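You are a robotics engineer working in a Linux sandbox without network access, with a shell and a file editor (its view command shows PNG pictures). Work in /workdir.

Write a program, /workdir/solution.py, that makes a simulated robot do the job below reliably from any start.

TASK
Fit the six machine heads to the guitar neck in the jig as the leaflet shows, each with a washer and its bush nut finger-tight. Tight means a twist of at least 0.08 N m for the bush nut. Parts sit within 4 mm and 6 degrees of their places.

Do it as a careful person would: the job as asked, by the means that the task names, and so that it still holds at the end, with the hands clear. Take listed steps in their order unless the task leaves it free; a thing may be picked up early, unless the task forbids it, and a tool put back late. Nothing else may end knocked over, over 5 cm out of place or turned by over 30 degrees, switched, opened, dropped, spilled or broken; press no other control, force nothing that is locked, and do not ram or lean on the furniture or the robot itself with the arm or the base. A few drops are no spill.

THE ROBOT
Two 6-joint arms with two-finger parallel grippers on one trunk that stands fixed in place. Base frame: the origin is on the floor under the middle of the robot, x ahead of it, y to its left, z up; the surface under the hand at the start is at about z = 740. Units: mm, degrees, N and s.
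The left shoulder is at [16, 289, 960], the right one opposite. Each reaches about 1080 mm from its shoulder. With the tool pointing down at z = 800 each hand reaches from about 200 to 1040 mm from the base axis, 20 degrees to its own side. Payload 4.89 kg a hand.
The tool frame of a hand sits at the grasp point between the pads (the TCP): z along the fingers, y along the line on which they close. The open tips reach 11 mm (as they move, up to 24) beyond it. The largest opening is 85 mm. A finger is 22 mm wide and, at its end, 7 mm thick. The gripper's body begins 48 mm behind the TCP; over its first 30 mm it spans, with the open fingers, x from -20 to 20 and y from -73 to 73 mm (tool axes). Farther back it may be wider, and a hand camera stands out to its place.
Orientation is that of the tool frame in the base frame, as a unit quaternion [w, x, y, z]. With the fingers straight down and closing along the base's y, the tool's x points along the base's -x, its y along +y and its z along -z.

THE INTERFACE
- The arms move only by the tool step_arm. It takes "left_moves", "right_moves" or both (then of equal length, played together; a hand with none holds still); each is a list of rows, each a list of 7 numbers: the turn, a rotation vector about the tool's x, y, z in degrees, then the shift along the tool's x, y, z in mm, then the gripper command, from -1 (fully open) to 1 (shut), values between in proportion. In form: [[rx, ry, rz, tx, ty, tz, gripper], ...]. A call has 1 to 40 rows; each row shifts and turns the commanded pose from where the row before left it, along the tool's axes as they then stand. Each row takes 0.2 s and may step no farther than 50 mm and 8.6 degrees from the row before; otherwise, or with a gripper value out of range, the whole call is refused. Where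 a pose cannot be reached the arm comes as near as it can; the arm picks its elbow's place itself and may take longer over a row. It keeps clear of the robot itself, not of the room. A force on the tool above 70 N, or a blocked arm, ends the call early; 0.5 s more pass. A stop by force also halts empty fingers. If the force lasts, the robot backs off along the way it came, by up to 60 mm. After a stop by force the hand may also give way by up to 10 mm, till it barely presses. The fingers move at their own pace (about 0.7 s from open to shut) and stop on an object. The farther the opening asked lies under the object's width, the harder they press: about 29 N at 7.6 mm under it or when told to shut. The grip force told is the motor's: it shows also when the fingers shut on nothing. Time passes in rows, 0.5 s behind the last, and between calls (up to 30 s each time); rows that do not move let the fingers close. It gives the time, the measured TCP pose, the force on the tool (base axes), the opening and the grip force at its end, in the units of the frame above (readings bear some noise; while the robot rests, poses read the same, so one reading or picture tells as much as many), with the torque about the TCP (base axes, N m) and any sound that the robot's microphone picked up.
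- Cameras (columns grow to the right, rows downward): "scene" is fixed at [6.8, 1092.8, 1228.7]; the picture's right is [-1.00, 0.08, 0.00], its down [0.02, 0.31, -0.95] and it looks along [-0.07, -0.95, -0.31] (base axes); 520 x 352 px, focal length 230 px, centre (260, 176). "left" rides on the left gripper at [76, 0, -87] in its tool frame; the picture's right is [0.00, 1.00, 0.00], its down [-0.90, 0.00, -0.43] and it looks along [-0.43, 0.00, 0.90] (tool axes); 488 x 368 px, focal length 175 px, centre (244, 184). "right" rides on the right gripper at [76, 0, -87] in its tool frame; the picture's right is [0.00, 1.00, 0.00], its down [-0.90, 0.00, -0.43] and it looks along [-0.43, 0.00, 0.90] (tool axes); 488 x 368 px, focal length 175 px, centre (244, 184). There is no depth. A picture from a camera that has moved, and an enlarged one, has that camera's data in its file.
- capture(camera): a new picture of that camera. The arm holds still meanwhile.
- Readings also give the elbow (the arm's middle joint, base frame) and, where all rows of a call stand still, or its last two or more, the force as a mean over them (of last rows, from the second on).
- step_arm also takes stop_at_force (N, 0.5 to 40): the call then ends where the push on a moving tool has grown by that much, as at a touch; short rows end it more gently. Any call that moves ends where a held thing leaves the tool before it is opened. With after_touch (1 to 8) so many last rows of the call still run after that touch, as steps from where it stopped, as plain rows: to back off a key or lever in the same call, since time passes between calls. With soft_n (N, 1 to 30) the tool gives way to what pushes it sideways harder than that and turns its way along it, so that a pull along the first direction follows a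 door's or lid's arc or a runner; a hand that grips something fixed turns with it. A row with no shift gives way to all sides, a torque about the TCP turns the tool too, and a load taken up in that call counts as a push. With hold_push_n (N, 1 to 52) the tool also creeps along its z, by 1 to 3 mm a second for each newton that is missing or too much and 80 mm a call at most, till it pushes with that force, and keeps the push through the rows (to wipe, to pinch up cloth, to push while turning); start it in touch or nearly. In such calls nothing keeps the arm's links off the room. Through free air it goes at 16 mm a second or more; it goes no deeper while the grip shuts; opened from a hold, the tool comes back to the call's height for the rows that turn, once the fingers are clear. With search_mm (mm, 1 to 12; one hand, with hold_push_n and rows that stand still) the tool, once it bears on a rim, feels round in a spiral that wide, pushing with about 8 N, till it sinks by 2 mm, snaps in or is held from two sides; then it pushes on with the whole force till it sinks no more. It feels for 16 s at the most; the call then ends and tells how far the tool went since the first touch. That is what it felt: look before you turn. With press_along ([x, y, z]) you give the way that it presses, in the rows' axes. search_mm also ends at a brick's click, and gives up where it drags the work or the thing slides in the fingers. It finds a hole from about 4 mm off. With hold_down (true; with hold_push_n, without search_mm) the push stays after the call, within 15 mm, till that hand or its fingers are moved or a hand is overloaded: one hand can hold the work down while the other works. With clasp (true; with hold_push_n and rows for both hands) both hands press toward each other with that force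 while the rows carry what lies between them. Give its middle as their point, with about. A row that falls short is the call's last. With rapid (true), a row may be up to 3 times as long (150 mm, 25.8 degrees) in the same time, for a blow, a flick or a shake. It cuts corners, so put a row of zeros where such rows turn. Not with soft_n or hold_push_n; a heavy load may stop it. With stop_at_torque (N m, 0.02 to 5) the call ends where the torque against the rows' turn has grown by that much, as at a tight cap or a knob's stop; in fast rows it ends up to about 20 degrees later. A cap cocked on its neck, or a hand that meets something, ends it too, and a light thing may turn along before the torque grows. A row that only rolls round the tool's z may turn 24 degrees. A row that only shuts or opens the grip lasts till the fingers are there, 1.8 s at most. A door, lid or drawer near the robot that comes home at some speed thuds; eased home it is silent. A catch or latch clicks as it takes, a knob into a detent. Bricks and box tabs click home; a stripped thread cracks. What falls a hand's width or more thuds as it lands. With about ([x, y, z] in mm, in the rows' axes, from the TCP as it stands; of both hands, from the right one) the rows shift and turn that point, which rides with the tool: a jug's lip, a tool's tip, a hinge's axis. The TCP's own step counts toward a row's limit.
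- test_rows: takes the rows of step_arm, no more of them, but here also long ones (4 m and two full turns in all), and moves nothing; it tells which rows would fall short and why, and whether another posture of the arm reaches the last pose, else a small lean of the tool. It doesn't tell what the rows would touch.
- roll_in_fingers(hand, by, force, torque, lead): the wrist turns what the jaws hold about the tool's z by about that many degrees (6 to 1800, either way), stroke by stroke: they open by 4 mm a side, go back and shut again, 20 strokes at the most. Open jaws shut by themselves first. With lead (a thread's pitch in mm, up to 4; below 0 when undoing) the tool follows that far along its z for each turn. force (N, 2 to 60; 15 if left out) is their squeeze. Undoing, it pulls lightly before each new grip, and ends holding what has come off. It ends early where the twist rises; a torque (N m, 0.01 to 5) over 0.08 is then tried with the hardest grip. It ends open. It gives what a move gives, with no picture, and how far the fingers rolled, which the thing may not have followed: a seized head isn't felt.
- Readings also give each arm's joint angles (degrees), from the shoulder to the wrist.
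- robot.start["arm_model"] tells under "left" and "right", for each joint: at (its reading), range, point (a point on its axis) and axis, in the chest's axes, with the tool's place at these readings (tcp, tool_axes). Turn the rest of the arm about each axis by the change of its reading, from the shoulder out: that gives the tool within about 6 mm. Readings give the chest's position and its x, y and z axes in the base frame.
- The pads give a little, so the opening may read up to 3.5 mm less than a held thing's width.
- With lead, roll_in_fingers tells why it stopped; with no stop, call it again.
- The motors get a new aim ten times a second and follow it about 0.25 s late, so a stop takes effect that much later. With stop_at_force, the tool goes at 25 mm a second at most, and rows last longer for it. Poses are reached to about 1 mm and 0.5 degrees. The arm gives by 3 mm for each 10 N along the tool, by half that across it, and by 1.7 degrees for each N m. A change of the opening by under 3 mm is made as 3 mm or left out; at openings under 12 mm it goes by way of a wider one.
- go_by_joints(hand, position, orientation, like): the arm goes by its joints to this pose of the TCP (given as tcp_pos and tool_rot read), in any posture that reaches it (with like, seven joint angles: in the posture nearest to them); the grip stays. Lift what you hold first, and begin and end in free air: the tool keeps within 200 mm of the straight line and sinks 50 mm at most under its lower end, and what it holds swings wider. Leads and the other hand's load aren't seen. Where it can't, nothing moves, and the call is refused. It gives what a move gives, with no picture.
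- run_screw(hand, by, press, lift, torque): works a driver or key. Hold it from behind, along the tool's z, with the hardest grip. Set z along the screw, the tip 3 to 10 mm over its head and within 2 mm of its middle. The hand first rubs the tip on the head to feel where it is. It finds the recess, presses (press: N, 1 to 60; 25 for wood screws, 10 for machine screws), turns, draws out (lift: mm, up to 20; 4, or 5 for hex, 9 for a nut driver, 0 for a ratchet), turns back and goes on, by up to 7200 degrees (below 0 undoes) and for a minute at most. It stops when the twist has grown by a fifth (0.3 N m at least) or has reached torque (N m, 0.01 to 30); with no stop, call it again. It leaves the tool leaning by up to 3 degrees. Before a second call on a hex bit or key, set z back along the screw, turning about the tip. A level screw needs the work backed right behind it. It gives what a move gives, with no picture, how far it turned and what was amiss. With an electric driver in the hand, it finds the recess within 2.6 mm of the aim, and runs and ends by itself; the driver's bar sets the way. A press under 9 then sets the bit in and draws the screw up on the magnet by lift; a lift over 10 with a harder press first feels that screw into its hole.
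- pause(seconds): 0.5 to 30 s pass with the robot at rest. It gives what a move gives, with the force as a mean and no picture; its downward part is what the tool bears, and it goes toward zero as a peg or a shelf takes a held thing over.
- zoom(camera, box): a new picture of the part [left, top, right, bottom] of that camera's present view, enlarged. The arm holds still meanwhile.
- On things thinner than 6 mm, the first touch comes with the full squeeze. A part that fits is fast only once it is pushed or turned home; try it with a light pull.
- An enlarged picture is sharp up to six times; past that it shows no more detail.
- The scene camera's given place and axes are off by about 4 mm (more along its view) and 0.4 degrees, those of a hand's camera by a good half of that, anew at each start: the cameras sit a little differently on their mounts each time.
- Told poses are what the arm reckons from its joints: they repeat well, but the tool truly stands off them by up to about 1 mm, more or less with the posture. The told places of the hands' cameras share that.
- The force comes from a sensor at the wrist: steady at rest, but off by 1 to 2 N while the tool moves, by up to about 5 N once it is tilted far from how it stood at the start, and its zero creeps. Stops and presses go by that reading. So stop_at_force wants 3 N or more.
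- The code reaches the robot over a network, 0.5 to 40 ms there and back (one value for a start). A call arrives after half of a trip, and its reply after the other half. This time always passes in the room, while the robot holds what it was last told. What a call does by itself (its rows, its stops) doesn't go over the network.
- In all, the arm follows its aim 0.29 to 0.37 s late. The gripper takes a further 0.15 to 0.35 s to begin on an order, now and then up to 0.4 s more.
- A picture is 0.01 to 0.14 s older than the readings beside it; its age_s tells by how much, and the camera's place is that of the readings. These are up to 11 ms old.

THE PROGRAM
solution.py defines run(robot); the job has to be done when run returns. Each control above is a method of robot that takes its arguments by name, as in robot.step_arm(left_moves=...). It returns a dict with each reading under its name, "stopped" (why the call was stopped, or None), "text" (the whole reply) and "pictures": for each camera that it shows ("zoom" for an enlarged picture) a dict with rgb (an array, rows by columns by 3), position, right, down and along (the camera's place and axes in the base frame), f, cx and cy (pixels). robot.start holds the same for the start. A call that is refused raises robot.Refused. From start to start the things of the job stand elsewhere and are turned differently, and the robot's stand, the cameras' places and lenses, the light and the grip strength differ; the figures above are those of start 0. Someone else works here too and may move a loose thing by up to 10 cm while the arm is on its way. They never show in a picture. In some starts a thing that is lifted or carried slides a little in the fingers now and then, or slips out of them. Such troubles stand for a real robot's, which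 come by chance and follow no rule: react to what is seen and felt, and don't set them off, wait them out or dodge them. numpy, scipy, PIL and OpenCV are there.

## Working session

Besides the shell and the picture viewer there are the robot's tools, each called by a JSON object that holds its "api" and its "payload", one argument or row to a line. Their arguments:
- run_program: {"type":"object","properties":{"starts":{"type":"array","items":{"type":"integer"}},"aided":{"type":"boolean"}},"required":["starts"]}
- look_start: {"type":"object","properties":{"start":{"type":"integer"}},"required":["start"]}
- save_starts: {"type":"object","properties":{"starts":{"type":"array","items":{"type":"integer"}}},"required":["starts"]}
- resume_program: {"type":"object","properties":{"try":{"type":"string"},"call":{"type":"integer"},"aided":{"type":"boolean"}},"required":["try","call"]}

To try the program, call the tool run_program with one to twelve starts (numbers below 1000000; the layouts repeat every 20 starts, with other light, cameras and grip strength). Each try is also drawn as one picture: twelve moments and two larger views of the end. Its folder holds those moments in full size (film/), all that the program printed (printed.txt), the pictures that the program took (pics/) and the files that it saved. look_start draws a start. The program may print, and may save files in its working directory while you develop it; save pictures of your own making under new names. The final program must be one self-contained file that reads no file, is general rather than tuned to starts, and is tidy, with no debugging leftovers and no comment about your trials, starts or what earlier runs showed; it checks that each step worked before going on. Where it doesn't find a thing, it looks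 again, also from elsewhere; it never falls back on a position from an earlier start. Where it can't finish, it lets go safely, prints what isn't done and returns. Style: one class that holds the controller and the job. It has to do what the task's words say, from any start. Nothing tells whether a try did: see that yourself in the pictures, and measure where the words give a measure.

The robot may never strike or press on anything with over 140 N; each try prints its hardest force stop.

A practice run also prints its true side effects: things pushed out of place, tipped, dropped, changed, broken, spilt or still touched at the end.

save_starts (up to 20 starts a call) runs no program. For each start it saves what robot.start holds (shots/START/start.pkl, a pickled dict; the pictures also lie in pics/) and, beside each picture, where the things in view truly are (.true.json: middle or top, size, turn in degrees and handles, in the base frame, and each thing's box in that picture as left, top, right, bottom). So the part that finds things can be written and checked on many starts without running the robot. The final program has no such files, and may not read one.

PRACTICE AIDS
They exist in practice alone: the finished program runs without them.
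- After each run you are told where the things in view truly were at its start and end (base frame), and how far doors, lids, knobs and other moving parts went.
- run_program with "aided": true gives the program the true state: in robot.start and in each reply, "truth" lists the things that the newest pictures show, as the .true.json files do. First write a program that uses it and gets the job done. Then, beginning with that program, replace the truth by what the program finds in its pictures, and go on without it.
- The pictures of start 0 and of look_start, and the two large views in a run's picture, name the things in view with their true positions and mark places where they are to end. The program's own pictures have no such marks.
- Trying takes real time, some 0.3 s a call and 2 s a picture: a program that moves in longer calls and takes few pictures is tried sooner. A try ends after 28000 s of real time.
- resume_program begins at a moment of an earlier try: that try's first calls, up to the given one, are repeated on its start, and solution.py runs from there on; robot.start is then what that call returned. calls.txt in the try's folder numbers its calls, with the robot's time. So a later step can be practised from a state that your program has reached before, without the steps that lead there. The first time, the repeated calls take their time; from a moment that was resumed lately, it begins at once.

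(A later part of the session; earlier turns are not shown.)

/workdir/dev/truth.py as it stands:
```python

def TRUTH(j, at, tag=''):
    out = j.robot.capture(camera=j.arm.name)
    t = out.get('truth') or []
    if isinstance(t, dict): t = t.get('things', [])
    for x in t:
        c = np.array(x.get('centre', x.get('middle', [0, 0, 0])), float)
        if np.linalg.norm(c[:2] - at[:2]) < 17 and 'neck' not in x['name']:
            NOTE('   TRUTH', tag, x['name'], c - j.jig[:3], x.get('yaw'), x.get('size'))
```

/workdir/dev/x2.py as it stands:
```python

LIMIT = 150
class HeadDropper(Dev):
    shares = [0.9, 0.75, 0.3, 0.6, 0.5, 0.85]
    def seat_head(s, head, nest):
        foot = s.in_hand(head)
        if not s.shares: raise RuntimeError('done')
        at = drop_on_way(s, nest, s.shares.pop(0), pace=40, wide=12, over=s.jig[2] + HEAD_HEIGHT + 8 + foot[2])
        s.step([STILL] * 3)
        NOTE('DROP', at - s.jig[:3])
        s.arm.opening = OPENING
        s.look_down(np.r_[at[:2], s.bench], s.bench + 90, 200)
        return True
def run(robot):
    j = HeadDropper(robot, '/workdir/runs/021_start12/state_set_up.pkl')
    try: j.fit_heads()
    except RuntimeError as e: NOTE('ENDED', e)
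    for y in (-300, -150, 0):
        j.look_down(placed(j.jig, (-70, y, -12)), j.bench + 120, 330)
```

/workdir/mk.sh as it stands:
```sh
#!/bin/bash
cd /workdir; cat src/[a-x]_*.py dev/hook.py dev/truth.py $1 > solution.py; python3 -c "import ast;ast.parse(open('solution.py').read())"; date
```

{"api": "resume_program", "payload": {
  "try": "021_start12",
  "call": 31
}}

```text
start 12: the program crashed; ended at 73 s after 8 calls; force stops 0; side effects: mh gear1 is still touched; picture: runs/059_start12/film.png
truly, at the start (base frame, mm): guitar neck middle [740.0, -253.0, 779.0], turned -91.0 degrees; machine head middle [480.0, -122.0, 759.0], turned 72.0 degrees; machine head middle [443.0, -196.0, 759.0], turned 94.0 degrees; washer middle [458.0, 107.0, 757.0], turned -98.0 degrees; machine head middle [488.0, -242.0, 759.0], turned 86.0 degrees; washer middle [453.0, 66.0, 757.0], turned -98.0 degrees; machine head middle [454.0, -303.0, 759.0], turned 101.0 degrees; washer middle [447.0, 24.0, 757.0], turned -98.0 degrees; machine head middle [453.0, -367.0, 759.0], turned -111.0 degrees; washer middle [442.0, -17.0, 757.0], turned -98.0 degrees; machine head middle [451.0, -464.0, 759.0], turned 150.0 degrees; washer middle [436.0, -59.0, 757.0], turned -98.0 degrees; bush nut middle [498.0, 145.0, 753.0], turned -98.0 degrees; bush nut middle [492.0, 103.0, 753.0], turned -98.0 degrees; bush nut middle [487.0, 61.0, 753.0], turned -98.0 degrees; bush nut middle [481.0, 20.0, 753.0], turned -98.0 degrees
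truly, at the end (base frame, mm): guitar neck middle [740.0, -253.0, 779.0], turned -91.0 degrees; machine head middle [480.0, -122.0, 759.0], turned 72.0 degrees; machine head middle [443.0, -195.0, 759.0], turned 94.0 degrees; machine head middle [488.0, -242.0, 759.0], turned 86.0 degrees; machine head middle [454.0, -303.0, 759.0], turned 101.0 degrees; machine head middle [453.0, -367.0, 759.0], turned -111.0 degrees; washer middle [442.0, -17.0, 757.0], turned -98.0 degrees; washer middle [436.0, -59.0, 757.0], turned -98.0 degrees; bush nut middle [498.0, 145.0, 753.0], turned -98.0 degrees; bush nut middle [492.0, 103.0, 753.0], turned -98.0 degrees; bush nut middle [487.0, 61.0, 753.0], turned -98.0 degrees; bush nut middle [481.0, 20.0, 753.0], turned -98.0 degrees; bush nut middle [476.0, -22.0, 753.0], turned -98.0 degrees; bush nut middle [470.0, -64.0, 753.0], turned -98.0 degrees; peg board middle [467.0, 43.0, 749.0], turned -98.0 degrees; white parts box right back ear middle [490.0, 515.0, 741.0], turned to 0.0 degrees (shut 90.0, open 0.0)
truly, parts that move: white parts box right back ear turns from 90 (shut) to 0 (open) degrees: 0 at the start, 0 to 0 on the way, 0 at the end
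Traceback (most recent call last):
  File "solution.py", line 1709, in run
    try: j.fit_heads()
         ~~~~~~~~~~~^^
  File "solution.py", line 980, in fit_heads
    if head is not None and self.attempt(self.seat_head, head, self.nest(index)):
                            ~~~~~~~~~~~~^^^^^^^^^^^^^^^^^^^^^^^^^^^^^^^^^^^^^^^^
  File "solution.py", line 755, in attempt
    return action(*arguments)
  File "solution.py", line 1701, in seat_head
    at = drop_on_way(s, nest, s.shares.pop(0), pace=40, wide=12, over=s.jig[2] + HEAD_HEIGHT + 8 + foot[2])
         ^^^^^^^^^^^
NameError: name 'drop_on_way' is not defined
```

```bash
cd /workdir; (echo; sed -n '/^def drop_on_way/,/return a + /p' dev/d3.py; cat dev/x2.py) > tmp/main.py; ./mk.sh tmp/main.py
```

```text
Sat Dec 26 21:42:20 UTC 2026
```

{"api": "resume_program", "payload": {
  "try": "021_start12",
  "call": 31
}}

```text
start 12: the program ran to its end; ended at 166 s after 68 calls; force stops 0; side effects: none; picture: runs/060_start12/film.png
truly, at the start (base frame, mm): guitar neck middle [740.0, -253.0, 779.0], turned -91.0 degrees; machine head middle [480.0, -122.0, 759.0], turned 72.0 degrees; machine head middle [443.0, -196.0, 759.0], turned 94.0 degrees; washer middle [458.0, 107.0, 757.0], turned -98.0 degrees; machine head middle [488.0, -242.0, 759.0], turned 86.0 degrees; washer middle [453.0, 66.0, 757.0], turned -98.0 degrees; machine head middle [454.0, -303.0, 759.0], turned 101.0 degrees; washer middle [447.0, 24.0, 757.0], turned -98.0 degrees; machine head middle [453.0, -367.0, 759.0], turned -111.0 degrees; washer middle [442.0, -17.0, 757.0], turned -98.0 degrees; machine head middle [451.0, -464.0, 759.0], turned 150.0 degrees; washer middle [436.0, -59.0, 757.0],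 turned -98.0 degrees; bush nut middle [498.0, 145.0, 753.0], turned -98.0 degrees; bush nut middle [492.0, 103.0, 753.0], turned -98.0 degrees; bush nut middle [487.0, 61.0, 753.0], turned -98.0 degrees; bush nut middle [481.0, 20.0, 753.0], turned -98.0 degrees
truly, at the end (base frame, mm): guitar neck middle [740.0, -253.0, 779.0], turned -91.0 degrees; machine head middle [456.0, -197.0, 759.0], turned 73.0 degrees; washer middle [464.0, 149.0, 757.0], turned -98.0 degrees; machine head middle [531.0, 14.0, 771.0], turned 96.0 degrees; washer middle [458.0, 107.0, 757.0], turned -98.0 degrees; machine head middle [545.0, -61.0, 771.0], turned 114.0 degrees; washer middle [453.0, 66.0, 757.0], turned -98.0 degrees; machine head middle [637.0, -77.0, 771.0], turned -161.0 degrees; washer middle [447.0, 24.0, 757.0], turned -98.0 degrees; machine head middle [481.0, -92.0, 759.0], turned -26.0 degrees; washer middle [442.0, -17.0, 757.0], turned -98.0 degrees; machine head middle [485.0, -192.0, 752.0], turned -72.0 degrees; bush nut middle [498.0, 145.0, 753.0], turned -98.0 degrees; bush nut middle [492.0, 103.0, 753.0], turned -98.0 degrees; bush nut middle [487.0, 61.0, 753.0], turned -98.0 degrees; bush nut middle [481.0, 20.0, 753.0], turned -98.0 degrees
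[77.5 #42] DROP [-40.37   6.01  63.9 ]
[90.9 #51] DROP [-43.74 -75.16  63.35]
[104.0 #60] DROP [ -95.08 -253.58   64.03]
[122.6 #71] DROP [ -43.8  -133.92   63.88]
[140.1 #80] DROP [ -56.51 -255.46   64.4 ]
[156.2 #91] DROP [  7.79 -76.12  63.5 ]
```

```bash
cd /workdir && cat mk.sh && ./mk.sh dev/full.py && wc -l solution.py src/*.py && python -c "import ast;ast.parse(open('solution.py').read())" && cat dev/full.py && cp -r src tmp/src_061
```

```text
#!/bin/bash
cd /workdir; cat src/[a-x]_*.py dev/hook.py dev/truth.py $1 > solution.py; python3 -c "import ast;ast.parse(open('solution.py').read())"; date
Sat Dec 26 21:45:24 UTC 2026
  1695 solution.py
   205 src/a_core.py
    58 src/b_heads.py
    59 src/c_rings.py
    37 src/d_neck.py
    64 src/e_strays.py
   161 src/f_ground.py
  1057 src/n_class.py
  3336 total
def run(robot):
    Dev(robot).work()
```

```bash
cd /workdir && sed -n 1,420p src/n_class.py
```

```text
class Mishap(Exception):
    """A step went wrong, but it may be tried again."""


class MachineHeadFitter:
    """One hand works at a time, whichever reaches better, while the other waits to its side."""

    def __init__(self, robot):
        self.robot = robot
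        self.reply = robot.start
        self.left, self.right = (
            SimpleNamespace(name=name, side=side, axis=np.array([60.0, 420.0 * side]), opening=OPENING,
                            f=robot.start["pictures"][name]["f"],
                            size=np.array(robot.start["pictures"][name]["rgb"].shape[1::-1], float),
                            mount=np.zeros(6), balance=np.ones(3), jig=None)
            for name, side in (("left", 1), ("right", -1)))
        self.arm = self.right
        self.loose_heads = []
        self.stock = []         # the washers or nuts that were last seen on the pegs
        self.astray = None      # where one that has left its peg was last known to be

    # Moving. Places are those of the fingertips; yaw 0 has the camera on the robot's side.

    def reading(self, name):
        return np.array(self.reply[f"{self.arm.name}_{name}"])

    def tool(self):
        axes = Rotation.from_quat(np.roll(self.reading("tool_rot"), -1)).as_matrix()
        return self.reading("tcp_pos") + TIP * axes[:, 2], axes

    def yaw(self):
        axes = self.tool()[1]
        return float(np.degrees(np.arctan2(-axes[0, 1], axes[1, 1])))

    def in_hand(self, point):
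        tip, axes = self.tool()
        return axes.T @ (point[:3] - tip)

    def in_base(self, point):
        tip, axes = self.tool()
        return tip + axes @ point

    @staticmethod
    def distance(arm, point):
        return np.linalg.norm(point[:2] - arm.axis)

    def heading(self, tip):
        """The yaw at which the wrist is in the middle of its range."""
        x, y = tip[:2] - self.arm.axis
        return np.degrees(np.arctan2(y, x) + self.arm.side * np.arcsin(min(1.0, 127 / np.hypot(x, y))))

    def step(self, rows, **options):
        """Plays rows of [turn, shift] with the present opening. False if a stop that was asked for ended them."""
        grip = 1 - 2 * self.arm.opening / OPENING
        for i in range(0, len(rows), 40):
            moves = [[*map(float, row), grip] for row in rows[i:i + 40]]
            self.reply = self.robot.step_arm(**{self.arm.name + "_moves": moves}, **options)
            stopped = self.reply["stopped"]
            if stopped and (not options or "left the tool" in stopped):
                raise Mishap(stopped)
            if stopped:
                return False
        return True

    def rows_through(self, poses):
        """Rows that pass through poses (tip, axes). The robot rounds each to 0.1, so the rest is carried on."""
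        tip, axes = self.tool()
        tcp, rows = tip - TIP * axes[:, 2], []
        for next_tip, next_axes in poses:
            row = np.r_[Rotation.from_matrix(axes.T @ next_axes).as_rotvec(degrees=True),
                        axes.T @ (next_tip - TIP * next_axes[:, 2] - tcp)].round(1)
            tcp, axes = tcp + axes @ row[3:], axes @ Rotation.from_rotvec(row[:3], degrees=True).as_matrix()
            rows.append(row)
        return rows

    def move(self, *stations, pace=40.0, rest=2, **options):
        """Goes through stations (tip, yaw) with the fingers straight down."""
        tip = self.tool()[0]
        yaw = self.heading(tip) + wrap(self.yaw() - self.heading(tip))
        poses = []
        for goal, goal_yaw in stations:
            goal = np.asarray(goal, float)
            goal_yaw = self.heading(goal) + wrap(goal_yaw - self.heading(goal))
            count = int(np.ceil(max(np.linalg.norm(goal - tip) / pace, abs(goal_yaw - yaw) / (pace / 5), 1e-3)))
            shares = (np.r_[np.arange(count) + 0.5, count] / count) if count > 1 else [1.0]
            poses += [(tip + share * (goal - tip), turn(yaw + share * (goal_yaw - yaw)) @ DOWN) for share in shares]
            tip, yaw = goal, goal_yaw
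        return self.step(self.rows_through(poses) + [STILL] * rest, **options)

    def travel(self, tip, yaw, over=None, **options):
        """Goes up to the height over, across, and down to tip."""
        if self.tool()[1][2, 2] > -0.995:
            self.straighten()
        here, over = self.tool()[0], over or self.clear
        stations = [(np.r_[here[:2], over], self.yaw())] if here[2] < over - 2 else []
        if tip[2] < over - 2:
            stations.append((np.r_[tip[:2], over], yaw))
        return self.move(*stations, (tip, yaw), **options)

    def shift(self, by, swing=0.0, pace=20.0, rest=0, **options):
        """A straight move, given in the base frame, and a turn about the upright."""
        tip, axes = self.tool()
        count = max(1, int(np.ceil(max(np.linalg.norm(by) / pace, abs(swing) / 6))))
        shares = np.arange(1, count + 1) / count
        poses = [(tip + np.multiply(by, share), turn(swing * share) @ axes) for share in shares]
        return self.step(self.rows_through(poses) + [STILL] * rest, **options)

    def poise(self, point, goal, axes, pace=15.0, **options):
        """Turns the hand to any axes, while a point that rides with it goes straight to goal."""
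        start, first = self.in_base(point), self.tool()[1]
        swing = Rotation.from_matrix(axes @ first.T).as_rotvec(degrees=True)
        count = int(max(np.linalg.norm(goal - start) / pace, np.linalg.norm(swing) / 6)) + 1
        poses = []
        for share in np.arange(1, count + 1) / count:
            between = Rotation.from_rotvec(share * swing, degrees=True).as_matrix() @ first
            poses.append((start + share * (goal - start) - between @ point, between))
        return self.step(self.rows_through(poses) + [STILL], **options)

    def straighten(self):
        """Lifts the fingers clear and points them down."""
        self.shift([0, 0, max(0.0, BENCH + 85 - self.tool()[0][2])])
        tip, axes = self.tool()
        if axes[2, 2] > -0.995:
            self.poise(np.zeros(3), tip, Rotation.align_vectors([[0, 0, -1]], [axes[:, 2]])[0].as_matrix() @ axes)

    def align(self, point, goal, within=0.6, tries=3):
        """Nudges the hand, which moves by whole millimetres, until a point that rides with it is at goal."""
        for _ in range(tries):
            miss = goal - self.in_base(point)
            if np.abs(miss[:2]).max() < within and abs(miss[2]) < max(within, 0.7):
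                return
            self.shift(miss.round())

    def trim(self, point, goal):
        """Takes up what is left under a millimetre by leaning the hand in steps of half a degree."""
        for _ in range(2):
            miss = self.in_hand(goal) - point
            lean = np.clip(np.round(2 * np.degrees([-miss[1], miss[0]]) / (TIP + point[2])) / 2, -2, 2)
            if np.abs(miss[:2]).max() < 0.2:
                return
            self.step([[*lean, 0, 0, 0, 0]])

    def press(self, depth, force, pace=1.5):
        """Goes down until the push has grown by force. True if it did so within depth."""
        return not self.shift([0, 0, -depth], pace=pace, stop_at_force=force)

    def grip(self, opening):
        self.arm.opening = opening
        self.step([STILL])
        return self.reading("gripper_width")

    def holding(self):
        return self.reading("gripper_force") > 5 and self.reading("gripper_width") > 0.6

    def let_go(self):
        """Sets down whatever the hand holds, and lifts the hand clear."""
        if self.holding():
            try:
                if self.tool()[1][2, 2] < -0.9:
                    self.press(max(1.0, self.tool()[0][2] - BENCH), 4, pace=3)
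            except Mishap:
                pass
            self.grip(min(OPENING, self.reading("gripper_width") + 10))
        self.straighten()

    def attempt(self, action, *arguments):
        """The action's result, or None, with the hand empty and clear, after a mishap."""
        try:
            return action(*arguments)
        except Mishap as mishap:
            NOTE("MISHAP", action.__name__, mishap, self.tool()[0] - self.jig[:3], self.reading("gripper_width"))
            self.stock = []
            if self.astray is not None and "left the tool" in str(mishap):
                self.astray = self.tool()[0]
            self.let_go()
            return None

    def park(self):
        self.travel(np.array([430.0, 520.0 * self.arm.side, 990.0]), 0, BENCH + 120, rest=0)

    def use(self, arm):
        if arm is not self.arm:
            self.park()
            self.arm = arm

    # Seeing.

    def view_of(self, picture):
        u, _, vt = np.linalg.svd(np.column_stack([picture[name] for name in ("right", "down", "along")]))
        axes = u @ vt
        view = SimpleNamespace(rgb=(picture["rgb"] * self.arm.balance).astype(np.float32), f=picture["f"],
                               centre=np.array([picture["cx"], picture["cy"]]) - 0.5, told_axes=axes,
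                               told_place=self.reading("tcp_pos") + axes @ CAMERA_AXES.T @ CAMERA_PLACE)
        return remounted(view, self.arm.mount)

    def look(self, point=None, span=None):
        """A picture from the hand's camera, enlarged to about span mm round point if that is given."""
        arm = self.arm
        if point is None:
            return self.view_of(self.robot.capture(camera=arm.name)["pictures"][arm.name])
        q = (self.in_hand(point) + [0, 0, TIP] - CAMERA_PLACE) @ CAMERA_AXES - arm.mount[:3]
        half = arm.size / 2 * np.clip(span * arm.f / q[2] / arm.size[0], 1 / 6, 1)
        middle = np.clip(arm.f * q[:2] / q[2] + arm.size / 2, half, arm.size - half)
        box = [int(round(a)) for a in (*(middle - half), *(middle + half))]
        return self.view_of(self.robot.zoom(camera=arm.name, box=box)["pictures"]["zoom"])

    def hover(self, point, height, yaw, ahead):
        """Brings the camera over point, or so far behind it, with the fingertips at height."""
        tip = np.r_[point[:2], height] + turn(yaw) @ [CAMERA_PLACE[0] - ahead, 0, 0]
        limit = REACH - max(0.0, height - 850) / 4
        tip[:2] = self.arm.axis + (tip[:2] - self.arm.axis) * min(1.0, limit / self.distance(self.arm, tip))
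        self.travel(tip, yaw, rest=3)

    def look_down(self, point, height, span, yaw=0.0, ahead=0.0):
        self.hover(point, height, yaw, ahead)
        return self.look(point, span)

    # Step 1 of the leaflet: the jig. Each hand finds it in its own reckoning.

    @property
    def jig(self):
        return self.arm.jig

    @property
    def bench(self):
        return self.jig[2] - JIG_HEIGHT

    @property
    def clear(self):
        """A height at which empty fingertips pass over everything in the work area."""
        return self.jig[2] + 52

    def find_jig(self):
        """Finds the nests from high up and takes the bench's grey as the camera's neutral."""
        for spot in ((640, 40), (560, 200), (620, -200)):
            self.move(((*spot, 1010), 0))
            view = self.look()
            blue, cells = plan(view, blueness(view.rgb), (spot[0] - 20, spot[1], BENCH + JIG_HEIGHT), (220, 350), 2.0)
            score, jig = best_matches(blue, cells, nests_pattern, (65, 80), range(-20, 21, 5))[0]
            NOTE("jig", score, jig)
            if score > 0.48:
                bench = plan(view, view.rgb, placed(jig, (-115, -250, -JIG_HEIGHT)), (45, 200), 3.0)[0]
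                grey = np.nanmedian(bench.reshape(-1, 3), axis=0)
                self.arm.balance = grey.mean() / grey
                self.arm.jig = fit(view, blueness(view.rgb), NESTS, jig, (4, 3, 2), FLAT)[0]
                return
        raise RuntimeError("the jig was not found")

    def trace_nests(self, view):
        blue = blueness(cv2.GaussianBlur(view.rgb, (0, 0), 0.6))
        flat, cells = plan(view, blue, self.jig[:3] + [0, 0, 2], (75, 90), 1.0)
        guess = best_matches(flat, cells, nests_pattern, (60, 75), [self.jig[3]])[0][1]
        pose, met = fit(view, blue, NESTS, guess, (4, 4, 3, 2, 1), (0, 0, 0, 0, 3, 3))
        return trace(view, blue, NESTS, pose, 0.8), met

    def calibrate(self):
        """Feels the jig's height, then gets the camera's mount and the jig's pose from several sides."""
        heading = self.heading(self.jig)
        self.arm.opening = 14.0
        self.travel(placed(self.jig, (0, -130, 10)), heading - 90 * self.arm.side)
        if not self.press(20, 4):
            raise RuntimeError("the jig's top was not felt")
        self.jig[2] = self.tool()[0][2]
        self.arm.opening = OPENING
        shots = []
        for swing, ahead, aside, height in ((-90, 40, 35, 52), (-90, 10, -45, 62), (0, 30, 0, 52),
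                                            (90, 40, -45, 52), (90, 10, 35, 62)):
            yaw = heading + swing * self.arm.side
            spot = self.jig[:3] + turn(heading) @ [aside, 0, 0]
            self.hover(spot, self.jig[2] + height, yaw, ahead)
            view = self.look(self.jig, 185)
            edges, met = self.trace_nests(view)
            if met > 0.6:
                shots.append((view, edges))
        if len(shots) < 4:
            raise RuntimeError("the nests were not seen well enough")

        def residual(x):
            return np.concatenate([gaps(remounted(view, x[:6]), edges, x[6:]) for view, edges in shots])

        x = solve(residual, np.r_[np.zeros(6), self.jig], [0.2] * 3 + [3] * 3 + list(FLAT), (30, 10, 3, 1, 0.5, 0.4))
        NOTE("mount", x, np.median(np.abs(residual(x))))
        if np.median(np.abs(residual(x))) > 0.4:
            raise RuntimeError("the views of the nests disagree")
        self.arm.mount, self.arm.jig = x[:6], x[6:]

    def set_up(self):
        for arm in (self.left, self.right):
            self.use(arm)
            self.find_jig()
            self.calibrate()

    # Step 2: the machine heads.

    def nest(self, index):
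        """A head's pose in its nest: the key points outward."""
        return np.r_[placed(self.jig, GRID[index]), self.jig[3] + (180 if GRID[index, 0] > 0 else 0), 0, 0]

    def survey_heads(self, wanted):
        """Looks along the bench until so many loose heads are seen."""
        self.use(self.right)
        self.arm.opening = OPENING
        for x, y in ((-130, -260), (-130, -520), (-90, 120), (40, -260)):
            spot = placed(self.jig, (x, y, -JIG_HEIGHT))
            view = self.look_down(spot, spot[2] + 150, 520)
            for head in heads_in(view, spot, (190, 270), 24):
                in_nests = np.all(np.abs(head[:2] - self.jig[:2]) < (45, 65))
                if not in_nests and all(np.linalg.norm(head[:2] - other[:2]) > 20 for other in self.loose_heads):
                    self.loose_heads.append(head)
            if len(self.loose_heads) >= wanted:
                return

    def grasp_twist(self, *poses):
        """The least turn of a head in the hand that keeps the wrist in range at these poses."""
        return min(range(-45, 46, 3), key=lambda twist: abs(twist) + 100 * sum(
            max(0, abs(wrap(pose[3] - twist - self.heading(pose))) - WRIST) for pose in poses))

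    def pick_head(self, head, nest):
        """Takes a head by its post, key toward the camera. Its pose as gripped, or None."""
        self.arm.opening = 24.0
        for _ in range(3):
            yaw = head[3] - self.grasp_twist(head, nest)
            self.travel(head[:3] + [0, 0, HEAD_HEIGHT + 14], yaw)
            view = self.look(placed(head, KEY / 2), 105)
            seen = heads_in(view, placed(head, KEY * [1, 1, 0]), (35, 35), 2)
            if not seen:
                return None
            nearest = min(seen, key=lambda pose: np.linalg.norm(pose[:2] - head[:2]))
            before, head = head, fit_key(view, nearest, (1.0, 0.8), FLAT)[0]
            if np.linalg.norm(head[:2] - before[:2]) < 6 and abs(wrap(head[3] - before[3])) < 10:
                break
        else:
            return None
        above = self.tool()[0][2]
        self.move((np.r_[head[:2], above - 8], yaw), (head[:3] + [0, 0, 18], yaw), pace=12, rest=0)
        self.align(np.zeros(3), head[:3] + [0, 0, 18], within=0.9)
        width = self.grip(0.0)
        if not 2.0 < width < 7.5:
            self.grip(24.0)
            return None
        tip, axes = self.tool()
        head[:3] -= axes[:, 1] * (axes[:, 1] @ (head[:3] - tip))
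        return head

    def seat_head(self, head, nest):
        """Carries the gripped head to its nest and sets it in. True if it then stands there."""
        foot, twist = self.in_hand(head), wrap(head[3] - self.yaw())
        self.travel(nest[:3] + [0, 0, foot[2] + 7], nest[3] - twist, self.jig[2] + HEAD_HEIGHT + 8 + foot[2])
        guess = np.r_[self.in_base(foot), self.yaw() + twist, 0, 0]
        view = self.look(placed(guess, KEY / 2 + [0, 0, 6]), 75)
        head, met = fit_key(view, guess, (3, 1.5, 0.8), FLAT)
        NOTE("in hand", head - guess, met)
        foot = self.in_hand(head) * [1, 0, 1]
        key = placed(head, KEY) - self.in_base(foot)
        twist = wrap(np.degrees(np.arctan2(key[1], key[0]) - np.arctan2(KEY[1], KEY[0])) - self.yaw())
        aim = placed(nest, (-0.4, 0, 4))
        self.move((aim - self.in_base(foot) + self.tool()[0], nest[3] - twist), rest=0)
        self.align(foot, aim)
        self.step([STILL] * 4, hold_push_n=5)
        if self.in_base(foot)[2] > nest[2] + 0.7:
            self.step([[0, 0, 0, x, y, 0] for x, y in ((1, 0), (0, 1), (0, -1), (0, -1), (0, 1), (-1, 0))], hold_push_n=5)
        self.grip(20.0)
        self.shift([0, 0, self.clear - self.tool()[0][2]], rest=2)
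        view = self.look(placed(nest, KEY / 2 + [0, 0, 6]), 90)
        seen, met = fit_key(view, nest, (3, 1.5, 0.8), FLAT)
        top = (post_top(view, nest[:3] + [0, 0, HEAD_HEIGHT], 6)[0] - nest[:3]) @ turn(nest[3])
        foot = (seen[:3] - nest[:3]) @ turn(nest[3])
        NOTE("check", foot, wrap(seen[3] - nest[3]), met, top)
        if met > 0.7 and all(-2.0 < at[0] < 0.8 and abs(at[1]) < 1.1 for at in (top, foot)):
            return True
        if met > 0.7:
            self.loose_heads.insert(0, seen)
        return False

    def fit_heads(self):
        empty = list(range(6))
        for _ in range(16):
            if not empty:
                return
            if not self.loose_heads:
                self.survey_heads(len(empty))
                if not self.loose_heads:
                    break
            far = [i for i in empty if self.distance(self.right, self.nest(i)) > REACH]
            if far or any(self.distance(self.right, head) > REACH for head in self.loose_heads):
                self.use(self.left)
                self.loose_heads.sort(key=lambda pose: self.distance(self.left, pose))
            else:
                self.use(self.right)
            head = self.loose_heads.pop(0)
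            index = min(far or empty, key=lambda i: (np.linalg.norm(self.nest(i)[:2] - head[:2]) > 20,
                                                     abs(wrap(self.nest(i)[3] - head[3]))))
            head = self.attempt(self.pick_head, head, self.nest(index))
            if head is not None and self.attempt(self.seat_head, head, self.nest(index)):
                empty.remove(index)
        if empty:
            raise RuntimeError(f"{len(empty)} machine heads are not in their nests")

    # Step 3: the neck.

    def find_neck(self):
        """The neck's pose from its frets and dots."""
        for x, y in ((130, -250), (60, -120), (130, -380)):
            spot = placed(self.jig, (x, y, 38))
            view = self.look_down(spot, spot[2] + 140, 560, ahead=70)
            flat, cells = plan(view, np.log(view.rgb[..., 1] + 20), spot, (220, 300), 1.5)
            score, middle = best_matches(flat, cells, fingerboard_pattern, (60, 145), range(-16, 17))[0]
            NOTE("neck", score, middle)
            if score > 0.4:
                neck = np.r_[placed(middle, -BALANCE), middle[3:]]
                return fit_fingerboard(view, neck, (-400, -120), (3, 2, 1.5))[0]
        raise RuntimeError("the neck was not found")

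    def see_fingerboard(self, neck):
        """The neck's pose from the stretch round the hand."""
        view = self.look(placed(neck, BALANCE - [0, 45, 0]), 190)
        seen, met = fit_fingerboard(view, neck, (BALANCE[1] - 100, BALANCE[1] + 20), (5, 3, 2, 1, 0.8))
        NOTE("fingerboard", (seen - self.jig).round(1), np.abs(seen - neck).max(), met)
```

{"api": "run_program", "payload": {
  "starts": [36,37,38,39]
}}

```text
start 36: the program ran to its end; ended at 297 s after 154 calls; force stops 0; side effects: none; picture: runs/061_start36/film.png
truly, at the start (base frame, mm): guitar neck middle [781.0, -99.0, 779.0], turned -90.0 degrees; machine head middle [478.0, -79.0, 759.0], turned 71.0 degrees; washer middle [459.0, 196.0, 757.0], turned -94.0 degrees; machine head middle [486.0, -157.0, 759.0], turned 99.0 degrees; washer middle [456.0, 154.0, 757.0], turned -94.0 degrees; machine head middle [499.0, -299.0, 759.0], turned 144.0 degrees; washer middle [453.0, 112.0, 757.0], turned -94.0 degrees; machine head middle [431.0, -290.0, 759.0], turned 66.0 degrees; washer middle [450.0, 70.0, 757.0], turned -94.0 degrees; machine head middle [448.0, -427.0, 759.0], turned 166.0 degrees; washer middle [447.0, 28.0, 757.0], turned -94.0 degrees; machine head middle [504.0, -383.0, 759.0], turned -5.0 degrees; washer middle [444.0, -14.0, 757.0], turned -94.0 degrees; bush nut middle [493.0, 193.0, 753.0], turned -94.0 degrees; bush nut middle [490.0, 151.0, 753.0], turned -94.0 degrees; bush nut middle [487.0, 109.0, 753.0], turned -94.0 degrees
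truly, at the end (base frame, mm): guitar neck middle [781.0, -99.0, 779.0], turned -90.0 degrees; machine head middle [558.0, 65.0, 771.0], turned 90.0 degrees; washer middle [459.0, 196.0, 757.0], turned -94.0 degrees; machine head middle [558.0, 108.0, 771.0], turned 90.0 degrees; washer middle [456.0, 154.0, 757.0], turned -94.0 degrees; machine head middle [558.0, 151.0, 771.0], turned 90.0 degrees; washer middle [453.0, 112.0, 757.0], turned -94.0 degrees; machine head middle [636.0, 148.0, 771.0], turned -90.0 degrees; washer middle [450.0, 70.0, 757.0], turned -94.0 degrees; washer middle [447.0, 28.0, 757.0], turned -94.0 degrees; machine head middle [611.0, 13.0, 771.0], turned -134.0 degrees; washer middle [444.0, -14.0, 757.0], turned -94.0 degrees; bush nut middle [493.0, 193.0, 753.0], turned -94.0 degrees; bush nut middle [490.0, 151.0, 753.0], turned -94.0 degrees; bush nut middle [487.0, 109.0, 753.0], turned -94.0 degrees; bush nut middle [484.0, 68.0, 753.0], turned -94.0 degrees
[73.6 #40] MISHAP seat_head stopped in row 6 (right hand): the held thing left the tool; the commanded pose is now the measured one [-137.59 -345.16   63.4 ] 0.0
[130.7 #82] MISHAP seat_head stopped in row 7 (right hand): the held thing left the tool; the commanded pose is now the measured one [ -83.84 -450.2    63.3 ] 0.0
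[181.5 #105] MISHAP seat_head stopped in row 35 (right hand): the held thing left the tool; the commanded pose is now the measured one [ 16.04 -38.92  62.7 ] 0.0
Stopped: 1 machine heads are not in their nests. Not done: the machine heads, the neck, the washers, the bush nuts.

start 37: the program ran to its end; ended at 1094 s after 541 calls; force stops 0; side effects: none; picture: runs/061_start37/film.png
truly, at the start (base frame, mm): guitar neck middle [673.0, -232.0, 779.0], turned -92.0 degrees; machine head middle [403.0, -67.0, 759.0], turned -103.0 degrees; washer middle [419.0, 242.0, 757.0], turned -94.0 degrees; washer middle [416.0, 200.0, 757.0], turned -94.0 degrees; machine head middle [424.0, -435.0, 759.0], turned 134.0 degrees; washer middle [412.0, 159.0, 757.0], turned -94.0 degrees; machine head middle [401.0, -161.0, 759.0], turned 36.0 degrees; washer middle [409.0, 117.0, 757.0], turned -94.0 degrees; washer middle [406.0, 75.0, 757.0], turned -94.0 degrees; washer middle [403.0, 33.0, 757.0], turned -94.0 degrees; bush nut middle [453.0, 240.0, 753.0], turned -94.0 degrees; bush nut middle [450.0, 198.0, 753.0], turned -94.0 degrees; bush nut middle [446.0, 156.0, 753.0], turned -94.0 degrees; bush nut middle [443.0, 114.0, 753.0], turned -94.0 degrees; bush nut middle [440.0, 72.0, 753.0], turned -94.0 degrees; bush nut middle [437.0, 30.0, 753.0], turned -94.0 degrees
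truly, at the end (base frame, mm): guitar neck middle [547.0, -130.0, 777.0], turned -90.0 degrees; machine head middle [587.0, 105.0, 771.0], turned -90.0 degrees; washer middle [521.0, 149.0, 777.0], turned -115.0 degrees; machine head middle [586.0, 148.0, 771.0], turned -91.0 degrees; washer middle [521.0, 106.0, 778.0], turned -99.0 degrees; machine head middle [507.0, 151.0, 771.0], turned 90.0 degrees; machine head middle [508.0, 108.0, 771.0], turned 89.0 degrees; washer middle [521.0, 64.0, 778.0], turned -96.0 degrees; machine head middle [508.0, 65.0, 771.0], turned 88.0 degrees; bush nut middle [521.0, 64.0, 778.0], turned -127.0 degrees; bush nut middle [521.0, 106.0, 778.0], turned -151.0 degrees; bush nut middle [521.0, 149.0, 778.0], turned -127.0 degrees; bush nut middle [573.0, 64.0, 778.0], turned -134.0 degrees; bush nut middle [573.0, 107.0, 778.0], turned -131.0 degrees; bush nut middle [573.0, 150.0, 778.0], turned -135.0 degrees; white parts box right back ear middle [440.0, 565.0, 741.0], turned to 0.0 degrees (shut 90.0, open 0.0)
truly, parts that move: white parts box lid flap turns from 90 (shut) to 0 (open) degrees: 0 at the start, 0 to 0 on the way, 0 at the end; white parts box lid turns from 90 (shut) to 0 (open) degrees: 0 at the start, 0 to 0 on the way, 0 at the end; white parts box right back ear turns from 90 (shut) to 0 (open) degrees: 0 at the start, 0 to 0 on the way, 0 at the end; white parts box right lid wing turns from 90 (shut) to 0 (open) degrees: 0 at the start, 0 to 0 on the way, 0 at the end; white parts box back wall turns from 90 (shut) to 0 (open) degrees: -0 at the start, -0 to -0 on the way, -0 at the end; white parts box left lid wing turns from 90 (shut) to 0 (open) degrees: 0 at the start, 0 to 0 on the way, 0 at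 the end
[267.2 #171] MISHAP place_washer the washer was not gripped [-137.66   10.78    0.8 ] 11.2
[364.6 #249] MISHAP place_washer the washer was not gripped [-128.56  136.73    0.8 ] 12.1
All six machine heads are fitted and their bush nuts are tight.

start 38: the program ran to its end; ended at 1225 s after 520 calls; force stops 0; side effects: none; picture: runs/061_start38/film.png
truly, at the start (base frame, mm): guitar neck middle [692.0, -111.0, 779.0], turned -91.0 degrees; machine head middle [422.0, -32.0, 759.0], turned 106.0 degrees; machine head middle [426.0, -88.0, 759.0], turned 90.0 degrees; washer middle [407.0, 200.0, 757.0], turned -87.0 degrees; machine head middle [422.0, -144.0, 759.0], turned -56.0 degrees; washer middle [409.0, 158.0, 757.0], turned -87.0 degrees; washer middle [412.0, 116.0, 757.0], turned -87.0 degrees; machine head middle [444.0, -272.0, 759.0], turned -25.0 degrees; washer middle [414.0, 74.0, 757.0], turned -87.0 degrees; machine head middle [437.0, -381.0, 759.0], turned 149.0 degrees; washer middle [416.0, 32.0, 757.0], turned -87.0 degrees; bush nut middle [439.0, 243.0, 753.0], turned -87.0 degrees; bush nut middle [441.0, 201.0, 753.0], turned -87.0 degrees; bush nut middle [443.0, 159.0, 753.0], turned -87.0 degrees; bush nut middle [445.0, 117.0, 753.0], turned -87.0 degrees; bush nut middle [448.0, 75.0, 753.0], turned -87.0 degrees
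truly, at the end (base frame, mm): guitar neck middle [548.0, -80.0, 777.0], turned -90.0 degrees; machine head middle [507.0, 158.0, 771.0], turned 90.0 degrees; machine head middle [508.0, 201.0, 771.0], turned 90.0 degrees; machine head middle [586.0, 155.0, 771.0], turned -91.0 degrees; machine head middle [586.0, 112.0, 771.0], turned -91.0 degrees; washer middle [521.0, 114.0, 778.0], turned -90.0 degrees; machine head middle [508.0, 115.0, 771.0], turned 88.0 degrees; bush nut middle [521.0, 113.0, 778.0], turned -147.0 degrees; bush nut middle [521.0, 157.0, 778.0], turned -134.0 degrees; bush nut middle [521.0, 200.0, 778.0], turned -141.0 degrees; bush nut middle [573.0, 113.0, 778.0], turned -132.0 degrees; bush nut middle [573.0, 157.0, 778.0], turned -131.0 degrees; bush nut middle [573.0, 199.0, 778.0], turned -129.0 degrees; white parts box right lid wing middle [450.0, 509.0, 741.0], turned to 0.0 degrees (shut 90.0, open 0.0); white parts box right back ear middle [440.0, 615.0, 741.0], turned to 0.0 degrees (shut 90.0, open 0.0); white parts box lid middle [552.0, 512.0, 741.0], turned to 0.0 degrees (shut 90.0, open 0.0)
truly, parts that move: white parts box lid flap turns from 90 (shut) to 0 (open) degrees: 0 at the start, 0 to 0 on the way, 0 at the end; white parts box right lid wing turns from 90 (shut) to 0 (open) degrees: 0 at the start, 0 to 0 on the way, 0 at the end; white parts box lid turns from 90 (shut) to 0 (open) degrees: 0 at the start, 0 to 0 on the way, 0 at the end; white parts box left lid wing turns from 90 (shut) to 0 (open) degrees: 0 at the start, 0 to 0 on the way, 0 at the end; white parts box right back ear turns from 90 (shut) to 0 (open) degrees: 0 at the start, 0 to 0 on the way, 0 at the end; white parts box back wall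 turns from 90 (shut) to 0 (open) degrees: -0 at the start, -0 to -0 on the way, -0 at the end
All six machine heads are fitted and their bush nuts are tight.

start 39: the program ran to its end; ended at 1159 s after 535 calls; force stops 0; side effects: none; picture: runs/061_start39/film.png
truly, at the start (base frame, mm): guitar neck middle [670.0, -6.0, 779.0], turned -90.0 degrees; machine head middle [406.0, -87.0, 759.0], turned 104.0 degrees; washer middle [409.0, 197.0, 757.0], turned -93.0 degrees; machine head middle [441.0, -145.0, 759.0], turned 89.0 degrees; washer middle [407.0, 155.0, 757.0], turned -93.0 degrees; machine head middle [427.0, -196.0, 759.0], turned 94.0 degrees; washer middle [405.0, 113.0, 757.0], turned -93.0 degrees; machine head middle [423.0, -269.0, 759.0], turned 80.0 degrees; washer middle [403.0, 71.0, 757.0], turned -93.0 degrees; machine head middle [410.0, -471.0, 759.0], turned -70.0 degrees; washer middle [401.0, 29.0, 757.0], turned -93.0 degrees; machine head middle [405.0, -395.0, 759.0], turned -151.0 degrees; washer middle [399.0, -13.0, 757.0], turned -93.0 degrees; bush nut middle [443.0, 195.0, 753.0], turned -93.0 degrees; bush nut middle [441.0, 154.0, 753.0], turned -93.0 degrees; bush nut middle [439.0, 112.0, 753.0], turned -93.0 degrees
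truly, at the end (base frame, mm): guitar neck middle [547.0, -130.0, 777.0], turned -90.0 degrees; machine head middle [508.0, 66.0, 771.0], turned 88.0 degrees; machine head middle [586.0, 148.0, 771.0], turned -91.0 degrees; machine head middle [508.0, 151.0, 771.0], turned 89.0 degrees; machine head middle [507.0, 108.0, 771.0], turned 90.0 degrees; machine head middle [587.0, 62.0, 771.0], turned -90.0 degrees; washer middle [521.0, 64.0, 778.0], turned -96.0 degrees; bush nut middle [521.0, 64.0, 778.0], turned -164.0 degrees; bush nut middle [521.0, 107.0, 778.0], turned -133.0 degrees; bush nut middle [521.0, 149.0, 778.0], turned -135.0 degrees; bush nut middle [573.0, 64.0, 778.0], turned -128.0 degrees; bush nut middle [573.0, 107.0, 778.0], turned -128.0 degrees; bush nut middle [573.0, 150.0, 778.0], turned -131.0 degrees; white parts box right lid wing middle [450.0, 459.0, 741.0], turned to 0.0 degrees (shut 90.0, open 0.0); white parts box back wall middle [552.0, 564.0, 741.0], turned to -0.0 degrees (shut 90.0, open 0.0); white parts box lid middle [552.0, 462.0, 741.0], turned to 0.0 degrees (shut 90.0, open 0.0)
truly, parts that move: white parts box right lid wing turns from 90 (shut) to 0 (open) degrees: 0 at the start, 0 to 0 on the way, 0 at the end; white parts box back wall turns from 90 (shut) to 0 (open) degrees: -0 at the start, -0 to -0 on the way, -0 at the end; white parts box lid turns from 90 (shut) to 0 (open) degrees: 0 at the start, 0 to 0 on the way, 0 at the end; white parts box lid flap turns from 90 (shut) to 0 (open) degrees: 0 at the start, 0 to 0 on the way, 0 at the end; white parts box left lid wing turns from 90 (shut) to 0 (open) degrees: 0 at the start, 0 to 0 on the way, 0 at the end
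[173.9 #103] MISHAP seat_head stopped in row 19 (right hand): the held thing left the tool; the commanded pose is now the measured one [ -87.4  -388.83   63.3 ] 0.0
[220.9 #131] MISHAP seat_neck stopped in row 6 (right hand): the held thing left the tool; the commanded pose is now the measured one [ 123.63 -122.53   47.4 ] 12.0
All six machine heads are fitted and their bush nuts are tight.
```

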